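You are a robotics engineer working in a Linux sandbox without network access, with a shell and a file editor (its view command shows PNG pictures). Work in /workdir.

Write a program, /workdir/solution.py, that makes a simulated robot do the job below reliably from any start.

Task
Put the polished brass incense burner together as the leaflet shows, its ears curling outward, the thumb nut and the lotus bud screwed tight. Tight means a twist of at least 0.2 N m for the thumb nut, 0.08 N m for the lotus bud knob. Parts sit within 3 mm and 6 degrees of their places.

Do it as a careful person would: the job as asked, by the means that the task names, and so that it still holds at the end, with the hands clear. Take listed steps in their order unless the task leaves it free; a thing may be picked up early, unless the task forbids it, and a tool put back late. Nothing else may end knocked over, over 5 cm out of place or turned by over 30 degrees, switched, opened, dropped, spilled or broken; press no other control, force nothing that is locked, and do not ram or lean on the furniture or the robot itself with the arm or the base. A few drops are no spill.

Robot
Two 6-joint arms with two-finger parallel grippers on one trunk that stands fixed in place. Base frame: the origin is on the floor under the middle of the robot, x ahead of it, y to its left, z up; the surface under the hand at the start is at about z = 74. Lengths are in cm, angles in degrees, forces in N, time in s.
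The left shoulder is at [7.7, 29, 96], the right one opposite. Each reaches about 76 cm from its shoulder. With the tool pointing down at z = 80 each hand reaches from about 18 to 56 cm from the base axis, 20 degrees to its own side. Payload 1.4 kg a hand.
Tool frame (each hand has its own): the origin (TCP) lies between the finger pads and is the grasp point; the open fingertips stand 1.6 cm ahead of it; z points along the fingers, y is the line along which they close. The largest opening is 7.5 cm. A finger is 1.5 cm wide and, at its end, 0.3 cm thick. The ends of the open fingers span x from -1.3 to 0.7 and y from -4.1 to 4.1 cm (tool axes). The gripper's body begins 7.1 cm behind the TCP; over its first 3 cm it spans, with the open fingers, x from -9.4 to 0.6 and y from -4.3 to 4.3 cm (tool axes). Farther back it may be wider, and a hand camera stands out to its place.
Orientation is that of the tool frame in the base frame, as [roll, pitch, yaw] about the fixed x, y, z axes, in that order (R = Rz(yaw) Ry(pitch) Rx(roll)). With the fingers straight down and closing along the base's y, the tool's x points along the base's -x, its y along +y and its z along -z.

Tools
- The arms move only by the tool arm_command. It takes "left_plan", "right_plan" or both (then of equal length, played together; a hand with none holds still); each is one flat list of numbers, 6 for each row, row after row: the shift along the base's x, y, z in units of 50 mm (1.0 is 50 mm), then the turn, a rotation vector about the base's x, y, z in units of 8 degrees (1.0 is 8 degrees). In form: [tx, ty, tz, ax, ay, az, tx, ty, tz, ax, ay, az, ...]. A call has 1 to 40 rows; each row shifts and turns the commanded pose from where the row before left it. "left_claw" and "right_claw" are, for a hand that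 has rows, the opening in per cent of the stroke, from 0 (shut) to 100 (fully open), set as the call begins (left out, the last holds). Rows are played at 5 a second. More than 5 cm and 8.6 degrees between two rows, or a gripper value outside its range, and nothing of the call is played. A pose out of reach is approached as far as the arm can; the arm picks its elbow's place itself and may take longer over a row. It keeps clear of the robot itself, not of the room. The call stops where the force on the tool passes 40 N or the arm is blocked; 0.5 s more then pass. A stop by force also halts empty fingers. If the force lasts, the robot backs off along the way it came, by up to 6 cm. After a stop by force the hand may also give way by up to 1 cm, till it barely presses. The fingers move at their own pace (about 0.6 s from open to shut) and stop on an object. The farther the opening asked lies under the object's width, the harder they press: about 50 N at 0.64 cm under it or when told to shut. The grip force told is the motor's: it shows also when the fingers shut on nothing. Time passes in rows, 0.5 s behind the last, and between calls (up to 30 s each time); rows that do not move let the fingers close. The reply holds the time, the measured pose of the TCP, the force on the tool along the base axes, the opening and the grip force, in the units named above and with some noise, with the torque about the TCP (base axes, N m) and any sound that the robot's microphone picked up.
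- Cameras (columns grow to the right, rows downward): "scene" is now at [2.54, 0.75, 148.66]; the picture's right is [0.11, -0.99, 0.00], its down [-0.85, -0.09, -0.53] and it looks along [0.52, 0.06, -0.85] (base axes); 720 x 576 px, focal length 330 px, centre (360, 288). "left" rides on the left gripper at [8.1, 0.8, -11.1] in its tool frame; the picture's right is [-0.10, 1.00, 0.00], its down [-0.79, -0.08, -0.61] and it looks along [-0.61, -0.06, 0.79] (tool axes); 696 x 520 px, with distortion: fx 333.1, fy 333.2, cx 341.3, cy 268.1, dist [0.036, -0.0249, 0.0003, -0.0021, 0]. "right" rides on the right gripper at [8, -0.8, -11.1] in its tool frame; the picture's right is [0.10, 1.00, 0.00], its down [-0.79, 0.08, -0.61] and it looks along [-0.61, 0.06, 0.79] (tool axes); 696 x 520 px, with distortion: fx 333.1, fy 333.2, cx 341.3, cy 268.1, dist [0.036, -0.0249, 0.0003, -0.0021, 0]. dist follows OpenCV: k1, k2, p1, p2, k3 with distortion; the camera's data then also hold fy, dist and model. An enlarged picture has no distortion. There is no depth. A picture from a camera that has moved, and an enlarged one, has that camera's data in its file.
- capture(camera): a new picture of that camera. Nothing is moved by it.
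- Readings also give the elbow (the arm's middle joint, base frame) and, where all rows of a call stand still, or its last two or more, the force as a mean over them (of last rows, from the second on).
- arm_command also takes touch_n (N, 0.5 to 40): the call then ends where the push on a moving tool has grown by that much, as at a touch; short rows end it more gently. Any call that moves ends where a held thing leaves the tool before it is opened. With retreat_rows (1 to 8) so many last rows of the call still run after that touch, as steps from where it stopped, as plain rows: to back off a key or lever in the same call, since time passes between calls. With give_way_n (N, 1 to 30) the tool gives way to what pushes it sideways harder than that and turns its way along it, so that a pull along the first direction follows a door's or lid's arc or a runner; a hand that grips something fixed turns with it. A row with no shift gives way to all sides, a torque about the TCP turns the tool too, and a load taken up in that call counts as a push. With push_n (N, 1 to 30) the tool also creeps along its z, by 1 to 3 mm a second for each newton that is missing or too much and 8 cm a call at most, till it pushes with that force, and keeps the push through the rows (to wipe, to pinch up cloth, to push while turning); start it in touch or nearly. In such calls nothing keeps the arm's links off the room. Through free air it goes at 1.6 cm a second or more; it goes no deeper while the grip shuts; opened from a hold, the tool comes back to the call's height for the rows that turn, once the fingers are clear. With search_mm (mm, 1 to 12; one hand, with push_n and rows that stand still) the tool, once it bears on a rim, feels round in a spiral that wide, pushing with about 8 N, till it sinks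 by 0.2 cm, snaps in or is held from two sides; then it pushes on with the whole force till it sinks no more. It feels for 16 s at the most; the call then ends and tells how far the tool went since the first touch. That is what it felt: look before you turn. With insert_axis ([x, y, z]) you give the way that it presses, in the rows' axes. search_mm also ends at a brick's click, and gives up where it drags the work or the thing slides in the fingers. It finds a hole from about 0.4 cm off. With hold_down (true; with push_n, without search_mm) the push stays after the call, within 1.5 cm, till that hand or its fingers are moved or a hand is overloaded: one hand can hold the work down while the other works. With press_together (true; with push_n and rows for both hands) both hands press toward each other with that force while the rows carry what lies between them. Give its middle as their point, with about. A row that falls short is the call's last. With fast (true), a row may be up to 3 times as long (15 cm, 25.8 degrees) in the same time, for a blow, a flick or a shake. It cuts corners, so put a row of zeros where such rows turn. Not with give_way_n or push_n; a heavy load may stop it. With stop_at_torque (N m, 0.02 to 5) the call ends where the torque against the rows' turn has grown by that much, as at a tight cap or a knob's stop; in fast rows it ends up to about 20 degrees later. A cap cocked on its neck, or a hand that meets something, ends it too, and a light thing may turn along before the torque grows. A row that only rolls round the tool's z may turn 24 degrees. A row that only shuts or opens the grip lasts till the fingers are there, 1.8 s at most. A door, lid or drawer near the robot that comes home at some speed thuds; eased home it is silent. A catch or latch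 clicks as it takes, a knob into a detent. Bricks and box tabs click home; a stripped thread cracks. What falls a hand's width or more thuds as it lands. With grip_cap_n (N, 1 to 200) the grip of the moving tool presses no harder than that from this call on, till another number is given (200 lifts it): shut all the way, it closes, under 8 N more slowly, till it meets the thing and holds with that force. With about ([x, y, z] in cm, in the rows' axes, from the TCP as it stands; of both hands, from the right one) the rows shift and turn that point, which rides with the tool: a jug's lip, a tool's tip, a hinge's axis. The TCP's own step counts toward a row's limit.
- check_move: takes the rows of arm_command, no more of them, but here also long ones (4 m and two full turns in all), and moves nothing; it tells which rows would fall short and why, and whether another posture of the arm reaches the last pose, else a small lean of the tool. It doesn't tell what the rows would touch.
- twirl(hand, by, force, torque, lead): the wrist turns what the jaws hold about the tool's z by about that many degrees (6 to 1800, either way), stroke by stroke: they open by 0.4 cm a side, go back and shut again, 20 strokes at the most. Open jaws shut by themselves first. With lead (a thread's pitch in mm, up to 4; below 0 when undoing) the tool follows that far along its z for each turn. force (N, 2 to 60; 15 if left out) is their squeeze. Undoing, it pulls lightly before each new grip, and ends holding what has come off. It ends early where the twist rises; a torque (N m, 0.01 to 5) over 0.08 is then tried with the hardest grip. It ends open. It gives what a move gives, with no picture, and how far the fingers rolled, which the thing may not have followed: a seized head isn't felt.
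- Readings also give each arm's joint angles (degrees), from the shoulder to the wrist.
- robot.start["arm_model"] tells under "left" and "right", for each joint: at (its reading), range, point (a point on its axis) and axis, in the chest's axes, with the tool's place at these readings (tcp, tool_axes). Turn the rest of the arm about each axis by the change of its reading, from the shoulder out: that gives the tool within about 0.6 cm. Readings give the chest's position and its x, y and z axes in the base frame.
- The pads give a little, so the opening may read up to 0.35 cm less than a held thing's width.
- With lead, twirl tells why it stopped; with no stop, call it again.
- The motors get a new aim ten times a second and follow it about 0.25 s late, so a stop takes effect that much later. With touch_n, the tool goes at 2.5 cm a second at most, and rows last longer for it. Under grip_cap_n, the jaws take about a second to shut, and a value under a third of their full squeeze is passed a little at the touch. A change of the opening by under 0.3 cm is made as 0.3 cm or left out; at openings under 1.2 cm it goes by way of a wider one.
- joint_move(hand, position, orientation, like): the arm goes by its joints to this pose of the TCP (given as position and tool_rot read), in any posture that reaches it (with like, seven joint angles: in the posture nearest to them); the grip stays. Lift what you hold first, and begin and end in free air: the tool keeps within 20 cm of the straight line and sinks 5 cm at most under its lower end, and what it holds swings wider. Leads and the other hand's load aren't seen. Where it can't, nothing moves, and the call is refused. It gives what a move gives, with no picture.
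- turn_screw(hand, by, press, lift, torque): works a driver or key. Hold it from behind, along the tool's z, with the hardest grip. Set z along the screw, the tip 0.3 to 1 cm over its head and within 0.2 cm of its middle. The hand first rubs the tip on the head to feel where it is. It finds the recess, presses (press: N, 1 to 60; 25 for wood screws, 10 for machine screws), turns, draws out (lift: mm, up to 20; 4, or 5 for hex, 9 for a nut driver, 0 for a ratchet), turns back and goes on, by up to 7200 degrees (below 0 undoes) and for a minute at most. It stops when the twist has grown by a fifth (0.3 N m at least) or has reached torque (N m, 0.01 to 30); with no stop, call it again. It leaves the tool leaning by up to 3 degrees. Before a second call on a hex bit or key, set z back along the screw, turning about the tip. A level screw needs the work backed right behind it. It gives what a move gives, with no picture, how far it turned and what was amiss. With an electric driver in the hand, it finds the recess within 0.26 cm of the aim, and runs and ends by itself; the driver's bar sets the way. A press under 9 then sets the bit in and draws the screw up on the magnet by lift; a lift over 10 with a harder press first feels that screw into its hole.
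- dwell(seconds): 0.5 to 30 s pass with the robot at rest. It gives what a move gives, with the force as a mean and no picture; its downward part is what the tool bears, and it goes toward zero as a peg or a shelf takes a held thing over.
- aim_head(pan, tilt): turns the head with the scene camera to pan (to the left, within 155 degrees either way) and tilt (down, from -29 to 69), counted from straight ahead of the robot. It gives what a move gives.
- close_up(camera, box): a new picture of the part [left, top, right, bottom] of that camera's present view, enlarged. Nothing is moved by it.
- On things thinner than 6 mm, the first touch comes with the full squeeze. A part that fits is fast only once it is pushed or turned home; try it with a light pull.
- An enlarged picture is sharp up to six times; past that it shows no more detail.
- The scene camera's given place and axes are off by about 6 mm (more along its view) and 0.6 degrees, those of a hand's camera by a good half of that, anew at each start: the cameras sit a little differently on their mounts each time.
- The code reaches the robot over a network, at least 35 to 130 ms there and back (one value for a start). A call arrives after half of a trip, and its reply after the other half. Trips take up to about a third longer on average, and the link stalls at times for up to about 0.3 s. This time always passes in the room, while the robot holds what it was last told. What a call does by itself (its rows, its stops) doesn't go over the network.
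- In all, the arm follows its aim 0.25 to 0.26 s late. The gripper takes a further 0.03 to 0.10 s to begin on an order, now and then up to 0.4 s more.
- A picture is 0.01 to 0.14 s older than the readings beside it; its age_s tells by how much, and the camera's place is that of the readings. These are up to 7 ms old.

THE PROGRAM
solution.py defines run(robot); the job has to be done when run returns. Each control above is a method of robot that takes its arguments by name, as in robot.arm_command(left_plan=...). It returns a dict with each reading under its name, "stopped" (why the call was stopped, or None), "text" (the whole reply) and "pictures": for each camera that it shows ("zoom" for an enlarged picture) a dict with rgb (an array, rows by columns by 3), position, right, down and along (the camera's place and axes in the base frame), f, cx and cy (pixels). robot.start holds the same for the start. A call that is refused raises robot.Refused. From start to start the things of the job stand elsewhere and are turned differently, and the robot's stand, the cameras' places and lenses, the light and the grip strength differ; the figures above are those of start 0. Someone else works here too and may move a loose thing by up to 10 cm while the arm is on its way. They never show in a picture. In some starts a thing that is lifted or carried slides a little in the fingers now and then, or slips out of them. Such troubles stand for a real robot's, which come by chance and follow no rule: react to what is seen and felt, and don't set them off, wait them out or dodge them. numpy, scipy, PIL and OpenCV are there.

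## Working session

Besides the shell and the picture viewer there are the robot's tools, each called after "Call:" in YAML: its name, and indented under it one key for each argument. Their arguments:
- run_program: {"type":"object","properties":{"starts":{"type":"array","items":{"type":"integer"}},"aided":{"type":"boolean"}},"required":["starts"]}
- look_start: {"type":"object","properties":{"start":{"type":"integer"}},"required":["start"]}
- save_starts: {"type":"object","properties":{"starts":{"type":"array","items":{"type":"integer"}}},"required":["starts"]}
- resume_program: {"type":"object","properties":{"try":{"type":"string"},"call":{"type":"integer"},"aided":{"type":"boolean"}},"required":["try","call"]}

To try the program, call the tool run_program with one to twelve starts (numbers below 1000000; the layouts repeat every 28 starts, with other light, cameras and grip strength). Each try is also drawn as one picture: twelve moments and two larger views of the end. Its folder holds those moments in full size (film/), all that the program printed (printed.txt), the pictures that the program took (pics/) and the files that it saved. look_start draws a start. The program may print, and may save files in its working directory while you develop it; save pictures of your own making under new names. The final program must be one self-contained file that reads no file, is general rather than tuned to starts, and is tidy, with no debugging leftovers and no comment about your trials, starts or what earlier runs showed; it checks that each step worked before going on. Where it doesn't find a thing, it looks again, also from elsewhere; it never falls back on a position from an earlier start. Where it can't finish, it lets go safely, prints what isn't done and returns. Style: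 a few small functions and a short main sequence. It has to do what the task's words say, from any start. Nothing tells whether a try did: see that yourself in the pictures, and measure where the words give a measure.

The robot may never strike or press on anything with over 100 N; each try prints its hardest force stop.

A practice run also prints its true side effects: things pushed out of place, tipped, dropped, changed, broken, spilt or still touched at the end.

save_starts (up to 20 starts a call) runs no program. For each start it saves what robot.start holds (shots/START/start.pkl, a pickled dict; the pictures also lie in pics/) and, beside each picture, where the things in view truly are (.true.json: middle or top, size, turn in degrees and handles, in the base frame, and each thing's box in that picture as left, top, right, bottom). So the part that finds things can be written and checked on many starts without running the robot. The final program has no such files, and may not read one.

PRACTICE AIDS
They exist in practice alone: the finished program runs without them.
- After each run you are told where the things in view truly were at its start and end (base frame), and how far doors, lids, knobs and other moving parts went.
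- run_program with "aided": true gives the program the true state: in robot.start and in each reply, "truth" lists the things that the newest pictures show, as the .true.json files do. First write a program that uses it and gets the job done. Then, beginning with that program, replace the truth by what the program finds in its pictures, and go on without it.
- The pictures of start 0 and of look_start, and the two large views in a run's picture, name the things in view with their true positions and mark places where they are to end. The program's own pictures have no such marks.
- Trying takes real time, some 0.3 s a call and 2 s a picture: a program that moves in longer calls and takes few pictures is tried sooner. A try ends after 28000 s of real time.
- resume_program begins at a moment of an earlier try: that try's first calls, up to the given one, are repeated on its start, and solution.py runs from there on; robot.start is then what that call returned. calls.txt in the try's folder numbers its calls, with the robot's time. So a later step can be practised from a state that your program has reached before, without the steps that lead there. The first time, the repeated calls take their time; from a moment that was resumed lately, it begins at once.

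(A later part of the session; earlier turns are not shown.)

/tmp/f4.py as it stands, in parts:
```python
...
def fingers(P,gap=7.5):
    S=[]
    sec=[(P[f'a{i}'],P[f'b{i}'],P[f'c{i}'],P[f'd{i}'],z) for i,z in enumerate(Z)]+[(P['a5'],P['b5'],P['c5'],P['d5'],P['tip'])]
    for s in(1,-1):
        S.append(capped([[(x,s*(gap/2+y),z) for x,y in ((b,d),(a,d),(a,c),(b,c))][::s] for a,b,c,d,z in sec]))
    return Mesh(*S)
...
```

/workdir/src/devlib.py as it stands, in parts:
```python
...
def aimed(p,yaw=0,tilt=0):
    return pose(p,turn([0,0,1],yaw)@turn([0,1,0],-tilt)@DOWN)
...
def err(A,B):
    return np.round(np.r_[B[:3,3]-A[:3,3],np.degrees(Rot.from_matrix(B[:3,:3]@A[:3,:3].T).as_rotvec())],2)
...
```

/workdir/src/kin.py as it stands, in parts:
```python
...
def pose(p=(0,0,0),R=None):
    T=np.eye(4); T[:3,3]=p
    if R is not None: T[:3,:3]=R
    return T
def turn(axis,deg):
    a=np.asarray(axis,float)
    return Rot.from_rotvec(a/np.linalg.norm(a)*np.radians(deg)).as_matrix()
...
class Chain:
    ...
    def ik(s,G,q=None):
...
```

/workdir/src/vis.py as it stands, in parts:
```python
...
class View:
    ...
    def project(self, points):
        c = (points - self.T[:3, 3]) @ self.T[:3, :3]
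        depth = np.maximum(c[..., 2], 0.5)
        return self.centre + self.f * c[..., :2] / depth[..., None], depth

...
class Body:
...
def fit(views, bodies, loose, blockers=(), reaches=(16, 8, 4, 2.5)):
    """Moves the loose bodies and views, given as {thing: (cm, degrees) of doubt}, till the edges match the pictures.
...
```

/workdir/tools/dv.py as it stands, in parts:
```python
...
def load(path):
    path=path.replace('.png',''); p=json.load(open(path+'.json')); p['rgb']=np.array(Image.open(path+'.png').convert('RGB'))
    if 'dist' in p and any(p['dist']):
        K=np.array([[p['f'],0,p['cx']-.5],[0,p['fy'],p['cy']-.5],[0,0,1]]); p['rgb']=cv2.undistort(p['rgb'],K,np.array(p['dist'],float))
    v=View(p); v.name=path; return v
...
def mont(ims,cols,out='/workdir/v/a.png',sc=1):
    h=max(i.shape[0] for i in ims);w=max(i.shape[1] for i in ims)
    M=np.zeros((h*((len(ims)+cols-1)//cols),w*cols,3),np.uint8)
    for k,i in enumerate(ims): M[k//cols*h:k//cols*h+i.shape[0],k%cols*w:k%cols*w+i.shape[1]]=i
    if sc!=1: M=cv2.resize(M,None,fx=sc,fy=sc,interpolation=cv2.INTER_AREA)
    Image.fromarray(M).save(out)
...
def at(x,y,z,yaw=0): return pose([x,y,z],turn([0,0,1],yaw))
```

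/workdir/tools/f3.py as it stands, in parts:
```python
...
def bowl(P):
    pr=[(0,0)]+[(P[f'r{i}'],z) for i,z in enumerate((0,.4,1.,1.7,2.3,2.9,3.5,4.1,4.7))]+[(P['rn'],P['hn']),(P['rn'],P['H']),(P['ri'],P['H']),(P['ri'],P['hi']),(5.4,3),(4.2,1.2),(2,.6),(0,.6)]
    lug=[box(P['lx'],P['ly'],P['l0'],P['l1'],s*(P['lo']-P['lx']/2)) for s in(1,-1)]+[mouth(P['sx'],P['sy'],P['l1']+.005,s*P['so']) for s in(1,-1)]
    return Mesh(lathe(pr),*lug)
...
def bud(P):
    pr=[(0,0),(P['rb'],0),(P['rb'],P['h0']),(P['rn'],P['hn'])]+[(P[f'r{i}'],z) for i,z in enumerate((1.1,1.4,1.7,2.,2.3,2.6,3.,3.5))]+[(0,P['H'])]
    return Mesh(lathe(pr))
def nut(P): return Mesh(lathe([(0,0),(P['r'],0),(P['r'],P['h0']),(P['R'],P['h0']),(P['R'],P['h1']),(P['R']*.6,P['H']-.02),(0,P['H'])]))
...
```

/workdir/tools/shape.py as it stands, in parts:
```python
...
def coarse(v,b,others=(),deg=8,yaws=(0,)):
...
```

View /workdir/v/a.png

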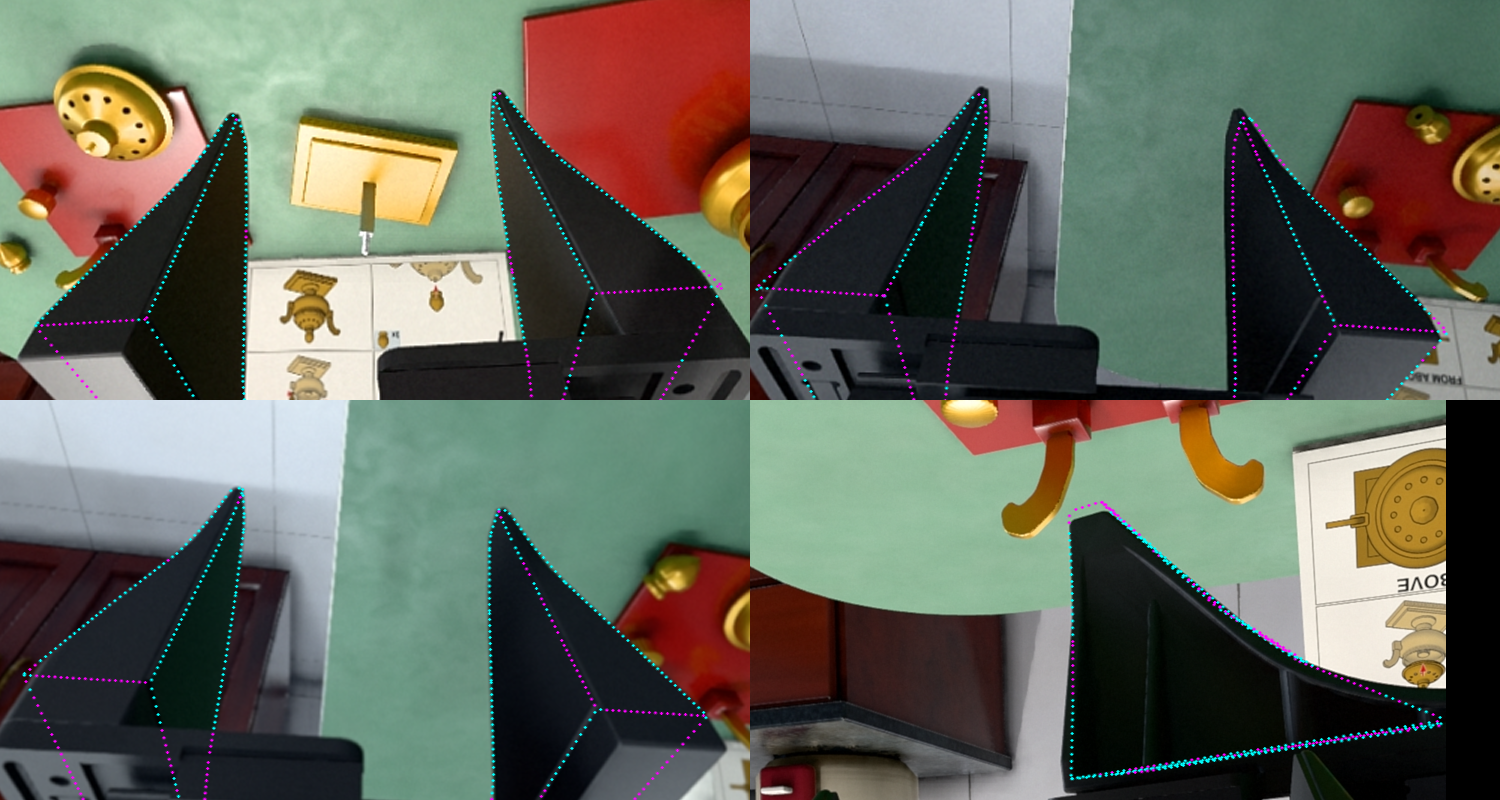

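```bash
cd /workdir
cat > /tmp/r.py <<'E'
import sys; sys.path.insert(0,'/workdir/tools')
from dv import *
d=pickle.load(open('/workdir/shots/0/start.pkl','rb'))
c=Chain(d,'right')
for P in ([57.2,0,79.5],[59.4,-6,79.5],[57.2,-15,79.5],[59.4,-16,79.5],[57.2,-30,79.5]):
  print(P)
  for yaw in (90,-90):
    s=''
    for lean in (-45,-30,0,30,45,60,70):
        G=pose(P,turn([1,0,0],lean)@aimed([0,0,0],yaw)[:3,:3]); q,e=c.ik(G,np.array([10,50,60,60,90,-yaw*.9]))
        s+=f' {lean}:'+(str(np.round(q[2:]).astype(int).tolist()) if e<.05 else '-')
    print('  ',yaw,s)
v=load('/workdir/runs/005_start13/pics/146_zoom'); 
im=v.rgb.astype(np.uint8)
from shape import *
import f3
b=Body(f3.nut(dict(r=.82,h0=1.42,R=1.41,h1=2.93,H=3.)),at(51.6,-16.4,74.8)); print(coarse(v,b,deg=10),fit([v],[b],{v:(1.5,4)}),err(v.read,v.T))
ys,zs=np.meshgrid(np.arange(-11,-18.5,-.0125),np.arange(82.5,74.5,-.0125))
uv=v.project(np.stack([ys*0+56.9,ys,zs],-1))[0].astype(np.float32)
o=cv2.remap(im,uv,None,cv2.INTER_CUBIC)
o[40::80]=255;o[:,::80]=255
mont([o,im[::-1,::-1]],2)
E
python3 /tmp/r.py
```

```text
[57.2, 0, 79.5]
   90  -45:- -30:- 0:- 30:- 45:[31, 53, 49, -59] 60:[53, 29, 35, -55] 70:[63, 11, 26, -48]
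   -90  -45:- -30:- 0:- 30:[33, 59, 62, 112] 45:[48, 42, 47, 113] 60:[56, 25, 33, 118] 70:-
[59.4, -6, 79.5]
   90  -45:- -30:- 0:- 30:- 45:- 60:[41, 45, 32, -66] 70:[51, 31, 22, -62]
   -90  -45:- -30:- 0:- 30:- 45:[33, 56, 46, 104] 60:[39, 45, 31, 105] 70:[42, 33, 21, 111]
[57.2, -15, 79.5]
   90  -45:- -30:- 0:- 30:[43, 63, 61, -77] 45:[50, 57, 45, -80] 60:[53, 54, 30, -84] 70:[52, 55, 20, -87]
   -90  -45:- -30:- 0:[34, 74, 90, 102] 30:[50, 60, 60, 94] 45:[49, 57, 45, 90] 60:[44, 58, 30, 86] 70:[36, 63, 20, 83]
[59.4, -16, 79.5]
   90  -45:- -30:- 0:- 30:- 45:[28, 70, 45, -82] 60:[31, 68, 30, -86] 70:[24, 72, 20, -90]
   -90  -45:- -30:- 0:- 30:[26, 73, 60, 92] 45:[22, 73, 45, 89] 60:- 70:-
[57.2, -30, 79.5]
   90  -45:- -30:[14, 87, 119, -75] 0:[43, 70, 90, -85] 30:[40, 74, 60, -96] 45:[24, 87, 46, -103] 60:- 70:-
   -90  -45:[24, 87, 134, 103] -30:[40, 74, 120, 96] 0:[43, 70, 90, 85] 30:[14, 87, 61, 75] 45:- 60:- 70:-
0.3840163313385775 [np.float64(0.8019848347600526)] [ 1.18  0.58 -0.39 -1.56  5.88 -5.96]
```

View /workdir/v/a.png

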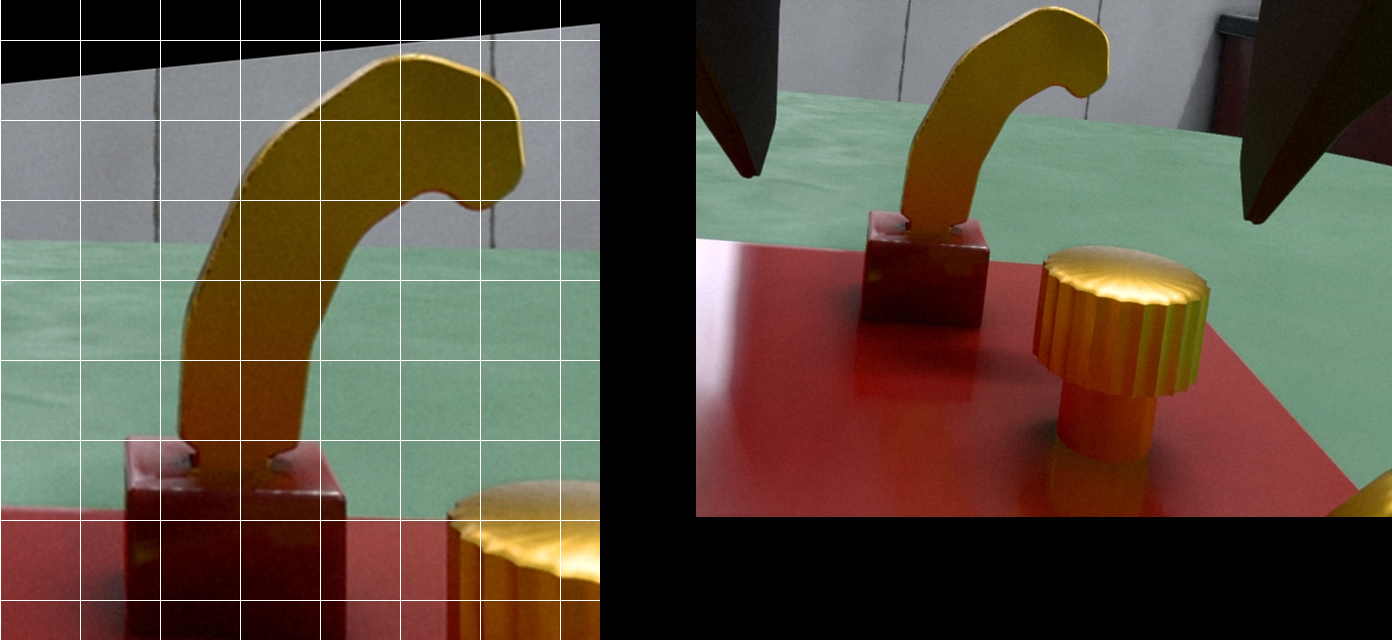

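```bash
cd /workdir && ls && wc -l src/*.py tools/*.py && cat src/kin.py src/vis.py src/parts.py src/devlib.py
```

```text
pics
runs
shots
solution.py
src
start0
tools
v
   47 src/devlib.py
   33 src/kin.py
   14 src/parts.py
  196 src/vis.py
   27 tools/dv.py
   36 tools/f3.py
   15 tools/mont.py
   60 tools/shape.py
  428 total
import numpy as np
from scipy.spatial.transform import Rotation as Rot
def pose(p=(0,0,0),R=None):
    T=np.eye(4); T[:3,3]=p
    if R is not None: T[:3,:3]=R
    return T
def turn(axis,deg):
    a=np.asarray(axis,float)
    return Rot.from_rotvec(a/np.linalg.norm(a)*np.radians(deg)).as_matrix()
J=[0,1,3,4,5,6]
class Chain:
    def __init__(s,start,side):
        m=start['arm_model'][side]; c=np.array(start['chest position'])
        s.at=np.array(m['at'])[J]; s.lim=np.array(m['range'])[J]
        s.pt=np.array(m['point'])[J]+c; s.ax=np.array(m['axis'])[J]
        s.T0=pose(np.array(m['tcp'])+c,np.array(m['tool_axes']).T)
    def fk(s,q):
        T=np.eye(4); ps=[];ax=[]
        for p,a,d in zip(s.pt,s.ax,q-s.at):
            ps.append(T[:3,:3]@p+T[:3,3]); ax.append(T[:3,:3]@a)
            R=turn(a,d); T=T@pose(p-R@p,R)
        return T@s.T0,np.array(ps),np.array(ax)
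    def ik(s,G,q=None):
        if q is None:
            q=np.array([0,20,90,60,90,0.]); 
        for i in range(60):
            T,ps,ax=s.fk(q)
            e=np.r_[G[:3,3]-T[:3,3],20*Rot.from_matrix(G[:3,:3]@T[:3,:3].T).as_rotvec()]
            if np.linalg.norm(e)<.01: break
            Jc=np.r_[np.cross(ax,T[:3,3]-ps).T,20*ax.T]
            d=np.degrees(np.linalg.solve(Jc.T@Jc+1*np.eye(6),Jc.T@e))
            q=np.clip(q+d*min(1,25/np.abs(d).max()),s.lim[:,0],s.lim[:,1])
        return q,np.linalg.norm(e)
import cv2


def unit(v):
    return v / (np.linalg.norm(v, axis=-1, keepdims=True) + 1e-12)


def apply(T, points):
    return np.asarray(points, float) @ T[:3, :3].T + T[:3, 3]


def nudged(T, step):
    """T shifted by step[:3] and turned about its own origin by the rotation vector step[3:] (radians)."""
    return pose(T[:3, 3] + step[:3], Rot.from_rotvec(step[3:]).as_matrix() @ T[:3, :3])


def difference(A, B):
    """The step that takes pose A to pose B."""
    return np.r_[B[:3, 3] - A[:3, 3], Rot.from_matrix(B[:3, :3] @ A[:3, :3].T).as_rotvec()]


def lathe(profile, n=64):
    a = np.arange(n) * 2 * np.pi / n
    return np.array([np.c_[r * np.cos(a), r * np.sin(a), np.full(n, z)] for r, z in profile])


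def capped(rings):
    rings = np.array(rings, float)
    return np.array([rings[0] * 0 + rings[0].mean(0), *rings, rings[-1] * 0 + rings[-1].mean(0)])


def box(x, y, z0, z1, at=0.0):
    return capped([[(at + i * x / 2, j * y / 2, z) for i, j in ((1, 1), (-1, 1), (-1, -1), (1, -1))] for z in (z0, z1)])


class Mesh:
    """A shape made of stacks of rings, with the edges that a camera can see."""

    def __init__(self, *stacks):
        faces, edges = [], []
        for P in stacks:
            Q = np.roll(P, -1, 1)
            N = unit(np.cross(Q[1:] - P[:-1], P[1:] - Q[:-1]))
            faces += [np.stack(t, 2).reshape(-1, 3, 3) for t in ((P[:-1], Q[:-1], Q[1:]), (P[:-1], Q[1:], P[1:]))]
            edges += [np.stack(e, 2).reshape(-1, 4, 3) for e in
                      ((P[1:-1], Q[1:-1], N[:-1], N[1:]), (P[:-1], P[1:], np.roll(N, 1, 1), N))]
        self.faces, self.edges = np.concatenate(faces), np.concatenate(edges)
        self.sharp = (self.edges[:, 2] * self.edges[:, 3]).sum(1) < 0.85
        low, high = self.faces.min((0, 1)), self.faces.max((0, 1))
        self.middle, self.size = (low + high) / 2, (high - low).max()

    def outline(self, view, T, count):
        """Points spread along the edges that face the view, with their directions, in the shape's own frame."""
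        a, b, n1, n2 = self.edges.transpose(1, 0, 2)
        ray = apply(np.linalg.inv(T), view.T[:3, 3]) - a
        f1, f2 = (ray * n1).sum(1) > 0, (ray * n2).sum(1) > 0
        keep = (f1 != f2) | (self.sharp & f1)
        a, b = a[keep], b[keep]
        length = np.linalg.norm(view.project(apply(T, a))[0] - view.project(apply(T, b))[0], axis=1)
        total = np.cumsum(length)
        at = np.arange(1, total[-1], max(3.0, total[-1] / count))
        i = np.searchsorted(total, at)
        return b[i] + (a - b)[i] * ((total[i] - at) / length[i])[:, None], unit(b - a)[i], (f1 != f2)[keep][i]


class View:
    """A picture without distortion and the pose of its camera."""

    def __init__(self, picture):
        U, _, V = np.linalg.svd(np.array([picture[k] for k in ("right", "down", "along")], float).T)
        self.read = pose(picture["position"], U @ V)
        self.T = self.read.copy()
        self.f, self.centre = picture["f"], np.array([picture["cx"], picture["cy"]]) - 0.5
        self.rgb = np.asarray(picture["rgb"]).astype(np.float32)
        self.size = np.array(self.rgb.shape[1::-1])
        r, g, b = cv2.split(cv2.GaussianBlur(self.rgb, (0, 0), 1.0) + 14)
        self.features = np.dstack([np.sqrt(r + g + b) / 12, 1.3 * (g - b) / (g + b), 1.3 * (r - g) / (r + g)])

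    def project(self, points):
        c = (points - self.T[:3, 3]) @ self.T[:3, :3]
        depth = np.maximum(c[..., 2], 0.5)
        return self.centre + self.f * c[..., :2] / depth[..., None], depth

    def normals(self, points, directions):
        d = unit(self.project(points + 0.01 * directions)[0] - self.project(points)[0])
        return np.c_[-d[:, 1], d[:, 0]]

    def clear(self, points, faces):
        """Which points lie in the picture and behind none of the triangles."""
        uv, depth = self.project(points)
        seen = ((uv > 4) & (uv < self.size - 5)).all(1)
        t, z = self.project(faces)
        e1, e2 = t[:, 1] - t[:, 0], t[:, 2] - t[:, 0]
        area = e1[:, 0] * e2[:, 1] - e1[:, 1] * e2[:, 0]
        k = (area < -1e-3) & (z.min(1) > 1)
        t, z, e1, e2, area = t[k], z[k], e1[k], e2[k], area[k]
        low, high = t.min(1), t.max(1)
        i, j = np.nonzero((uv[:, :1] >= low[:, 0]) & (uv[:, :1] <= high[:, 0]) & (uv[:, 1:] >= low[:, 1]) & (uv[:, 1:] <= high[:, 1]))
        d = uv[i] - t[j, 0]
        a = (d[:, 0] * e2[j, 1] - d[:, 1] * e2[j, 0]) / area[j]
        b = (e1[j, 0] * d[:, 1] - e1[j, 1] * d[:, 0]) / area[j]
        inside = (a > 1e-3) & (b > 1e-3) & (a + b < 1.001)
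        nearness = (1 - a - b) / z[j, 0] + a / z[j, 1] + b / z[j, 2]
        seen[i[inside & (nearness * (depth[i] - 0.3) > 1)]] = False
        return seen

    def profiles(self, uv, normals, reach):
        """Edge strength, from 0 to 1, along each normal from -reach to reach pixels."""
        t = np.arange(-reach - 1, reach + 2)[None, :, None] * normals[:, None] + uv[:, None]
        along = 1.5 * normals[:, None, ::-1] * [1, -1]
        f = sum(cv2.remap(self.features, (t + k * along).astype(np.float32), None, cv2.INTER_LINEAR,
                          borderMode=cv2.BORDER_REPLICATE) for k in (-1, 0, 1)) / 3
        s = np.linalg.norm(f[:, 2:] - f[:, :-2], axis=2)
        return s / (s + 0.08)


class Body:
    def __init__(self, mesh, T):
        self.mesh, self.T = mesh, T


def visible(view, body, others, count=700):
    """The body's edge points and directions (own frame) that nothing hides in the view."""
    points, directions, rim = body.mesh.outline(view, body.T, count)
    faces = np.concatenate([apply(b.T, b.mesh.faces) for b in {id(b): b for b in (body, *others)}.values()])
    seen = view.clear(apply(body.T, points), faces)
    return points[seen], directions[seen], rim[seen]


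def nearest_edges(view, body, points, directions, reach):
    """For each point: its place in the picture, its normal, and the offset and strength of the likeliest edge."""
    X = apply(body.T, points)
    uv, n = view.project(X)[0], view.normals(X, directions @ body.T[:3, :3].T)
    s = view.profiles(uv, n, int(reach) + 2)
    t = np.arange(1, s.shape[1] - 1) - s.shape[1] // 2
    a, b, c = s[:, :-2], s[:, 1:-1], s[:, 2:]
    merit = b * ((b >= a) & (b > c)) * np.exp(-(t / reach) ** 2)
    i, k = np.arange(len(s)), merit.argmax(1)
    a, b, c = a[i, k], b[i, k], c[i, k]
    offset = t[k] + np.clip(0.5 * (c - a) / (2 * b - a - c + 1e-9), -0.5, 0.5)
    return uv, n, offset, np.where(merit[i, k] > 0, np.clip((b - 0.15) / 0.45, 0, 1), 0)


def fit(views, bodies, loose, blockers=(), reaches=(16, 8, 4, 2.5)):
    """Moves the loose bodies and views, given as {thing: (cm, degrees) of doubt}, till the edges match the pictures.
    Gives for each body the share of its visible edges that were found."""
    index = {thing: 6 * i for i, thing in enumerate(loose)}
    first = {thing: thing.T.copy() for thing in loose}
    prior = np.concatenate([np.r_[np.ones(3) * cm, np.radians(np.ones(3) * deg)] for cm, deg in loose.values()]) ** -2.0
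    for reach in reaches:
        pairs = [(v, b, *visible(v, b, [*bodies, *blockers])[:2]) for v in views for b in bodies]
        pairs = [p for p in pairs if len(p[2]) > 3]
        for _ in range(4):
            H = np.diag(prior)
            g = prior * np.concatenate([difference(thing.T, first[thing]) for thing in loose])
            found = {b: [np.zeros(1)] for b in bodies}
            for view, body, points, directions in pairs:
                uv, n, offset, strength = nearest_edges(view, body, points, directions, reach)
                X = apply(body.T, points)
                G = np.c_[n, -((uv - view.centre) * n).sum(1) / view.f] @ view.T[:3, :3].T
                G *= (view.f / view.project(X)[1])[:, None]
                J = np.zeros((len(X), len(g)))
                for thing, sign in ((body, 1), (view, -1)):
                    if thing in index:
                        J[:, index[thing]:index[thing] + 6] = sign * np.c_[G, np.cross(X - thing.T[:3, 3], G)]
                w = strength / (1 + (2.5 * offset / reach) ** 2) / reach ** 2
                H += J.T @ (J * w[:, None])
                g += J.T @ (w * offset)
                found[body].append(strength * (np.abs(offset) < 1.5))
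            step = np.linalg.solve(H, g)
            for thing, i in index.items():
                thing.T = nudged(thing.T, step[i:i + 6])
    return [np.concatenate(found[b]).mean() for b in bodies]


def best_shift(view, body, others, radius):
    """The shift in the picture, within radius pixels, at which the body's edges match best, and how well."""
    k = max(1.0, radius / 24, body.mesh.size * view.f / view.project(body.T[:3, 3])[1] / 130)
    if getattr(view, "coarse", (0,))[0] != round(k, 1):
        small = cv2.resize(view.features, None, fx=1 / round(k, 1), fy=1 / round(k, 1), interpolation=cv2.INTER_AREA)
        gy, gx = np.gradient(small, axis=(0, 1))
        s = [np.linalg.norm(gx * np.cos(a) + gy * np.sin(a), axis=2) for a in np.arange(8) * np.pi / 8]
        s = np.array([cv2.GaussianBlur(e / (e + 0.05), (0, 0), 0.7) for e in s])
        view.coarse = round(k, 1), s - 0.7 * np.roll(s, 4, 0)
    k, maps = view.coarse
    points, directions, _ = visible(view, body, others, 250)
    if len(points) < 10:
        return np.zeros(2), 0.0
    X = apply(body.T, points)
    uv, n = np.round(view.project(X)[0] / k).astype(int), view.normals(X, directions @ body.T[:3, :3].T)
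    bins = np.round(np.arctan2(n[:, 1], n[:, 0]) * 8 / np.pi).astype(int) % 8
    r = int(radius / k) + 1
    padded = np.pad(maps, ((0, 0), (r, r + 1), (r, r + 1)))
    score = np.mean([padded[b, v:v + 2 * r + 1, u:u + 2 * r + 1] for b, (u, v) in zip(bins, uv)], 0)
    v, u = np.unravel_index(score.argmax(), score.shape)
    return np.array([u - r, v - r]) * k, float(score.max())


def mouth(x, y, z, at=0.0):
    """The opening of a slot in a face at height z."""
    return box(x, y, z, z + 0.005, at)[1:]


def stud(r, z0, z1):
    return lathe([(0, z0), (r, z0), (r, z1 - 0.1), (r - 0.08, z1), (0, z1)], 16)


PLINTH = Mesh(box(14, 9.95, 0, 1.13), box(11.57, 7.8, 1.13, 2), box(1.14, 0.64, 2, 7.95), stud(0.29, 7.95, 10.05))
STEM = Mesh(lathe([(0, 0), (2.7, 0), (2.7, 0.4), (1.73, 1.5), (1.73, 2.68), (1.34, 2.9), (1.34, 3.5), (2.1, 3.72), (2.1, 4), (0, 4)]),
            mouth(1.27, 0.77, 4))
import pickle
def readpose(r,s):
    return pose(r[s+'_position'],Rot.from_euler('xyz',r[s+'_tool_rot'],degrees=True).as_matrix())
DOWN=np.diag([-1.,1,-1])
def aimed(p,yaw=0,tilt=0):
    return pose(p,turn([0,0,1],yaw)@turn([0,1,0],-tilt)@DOWN)
def rows(A,B,cm=2.5,deg=7,n=None):
    d=B[:3,3]-A[:3,3]; w=np.degrees(Rot.from_matrix(B[:3,:3]@A[:3,:3].T).as_rotvec())
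    n=n or int(max(1,np.ceil(np.linalg.norm(d)/cm),np.ceil(np.linalg.norm(w)/deg)))
    return [float(v) for v in np.r_[d/5,w/8]/n]*n
def err(A,B):
    return np.round(np.r_[B[:3,3]-A[:3,3],np.degrees(Rot.from_matrix(B[:3,:3]@A[:3,:3].T).as_rotvec())],2)
np.set_printoptions(suppress=True,linewidth=200,precision=2)
class Dev:
    def __init__(s,robot,side):
        s.r=robot; s.s=side; s.C=readpose(robot.start,side); s.last=robot.start
    def go(s,G,claw=None,cm=2.5,deg=7,n=None,**k):
        if claw is not None: k[s.s+'_claw']=claw
        r=s.r.arm_command(**{s.s+'_plan':rows(s.C,G,cm,deg,n)},**k); s.C=G.copy(); s.last=r
        bad=[l for l in r['text'].split('\n') if not any(l.startswith(p) for p in('left_','right_','chest','head','time','left joints','right joints'))]
        print(s.s,r['time_s'],G[:3,3],err(G,readpose(r,s.s)),r[s.s+'_ft_force'],r[s.s+'_finger_gap'],r[s.s+'_gripper_force'],r['stopped'] or '',bad or '')
        if r['stopped'] or any('reach' in b for b in bad): s.C=readpose(r,s.s)
        return r
    def camT(s):
        y=.8 if s.s=='left' else -.8
        return np.array([8.1,y,-11.1])
    def view(s,P,az,tilt,dist,off=14):
        G=aimed([0,0,0],az,tilt); R=G[:3,:3]
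        d=R@turn([0,1,0],-37+off)@np.array([0,0,1.])
        G[:3,3]=np.array(P)-d*dist-R@s.camT()
        return G
def snap(robot,cam,P,size,full=None):
    p=full or robot.capture(camera=cam)['pictures'][cam]
    d=np.array(P)-p['position']; z=d@p['along']
    u=p['cx']+p['f']*(d@p['right'])/z; v=p['cy']+p['f']*(d@p['down'])/z
    H,W=p['rgb'].shape[:2]; h=max(H/12,size/2*p['f']/z); w=h*W/H
    u=np.clip(u,w,W-w); v=np.clip(v,h,H-h)
    return robot.close_up(camera=cam,box=[int(u-w),int(v-h),int(u+w),int(v+h)])
def truth(r,key,i=0):
    return [t for t in r['truth'] if key in t['name']][i]
def zoom(robot,A,P,size):
    T=readpose(A.last,A.s); sg=1 if A.s=='left' else -1
    M=np.array([[-.1*sg,1,0],[-.79,-.08*sg,-.61],[-.61,-.06*sg,.79]])
    d=M@(apply(np.linalg.inv(T),P)-A.camT())
    u,v=341+333*d[0]/d[2],268+333*d[1]/d[2]; h=min(260,max(44,size/2*333/d[2])); w=h*696/520
    u=np.clip(u,w,696-w); v=np.clip(v,h,520-h)
    return robot.close_up(camera=A.s,box=[int(u-w),int(v-h),int(u+w),int(v+h)])
```

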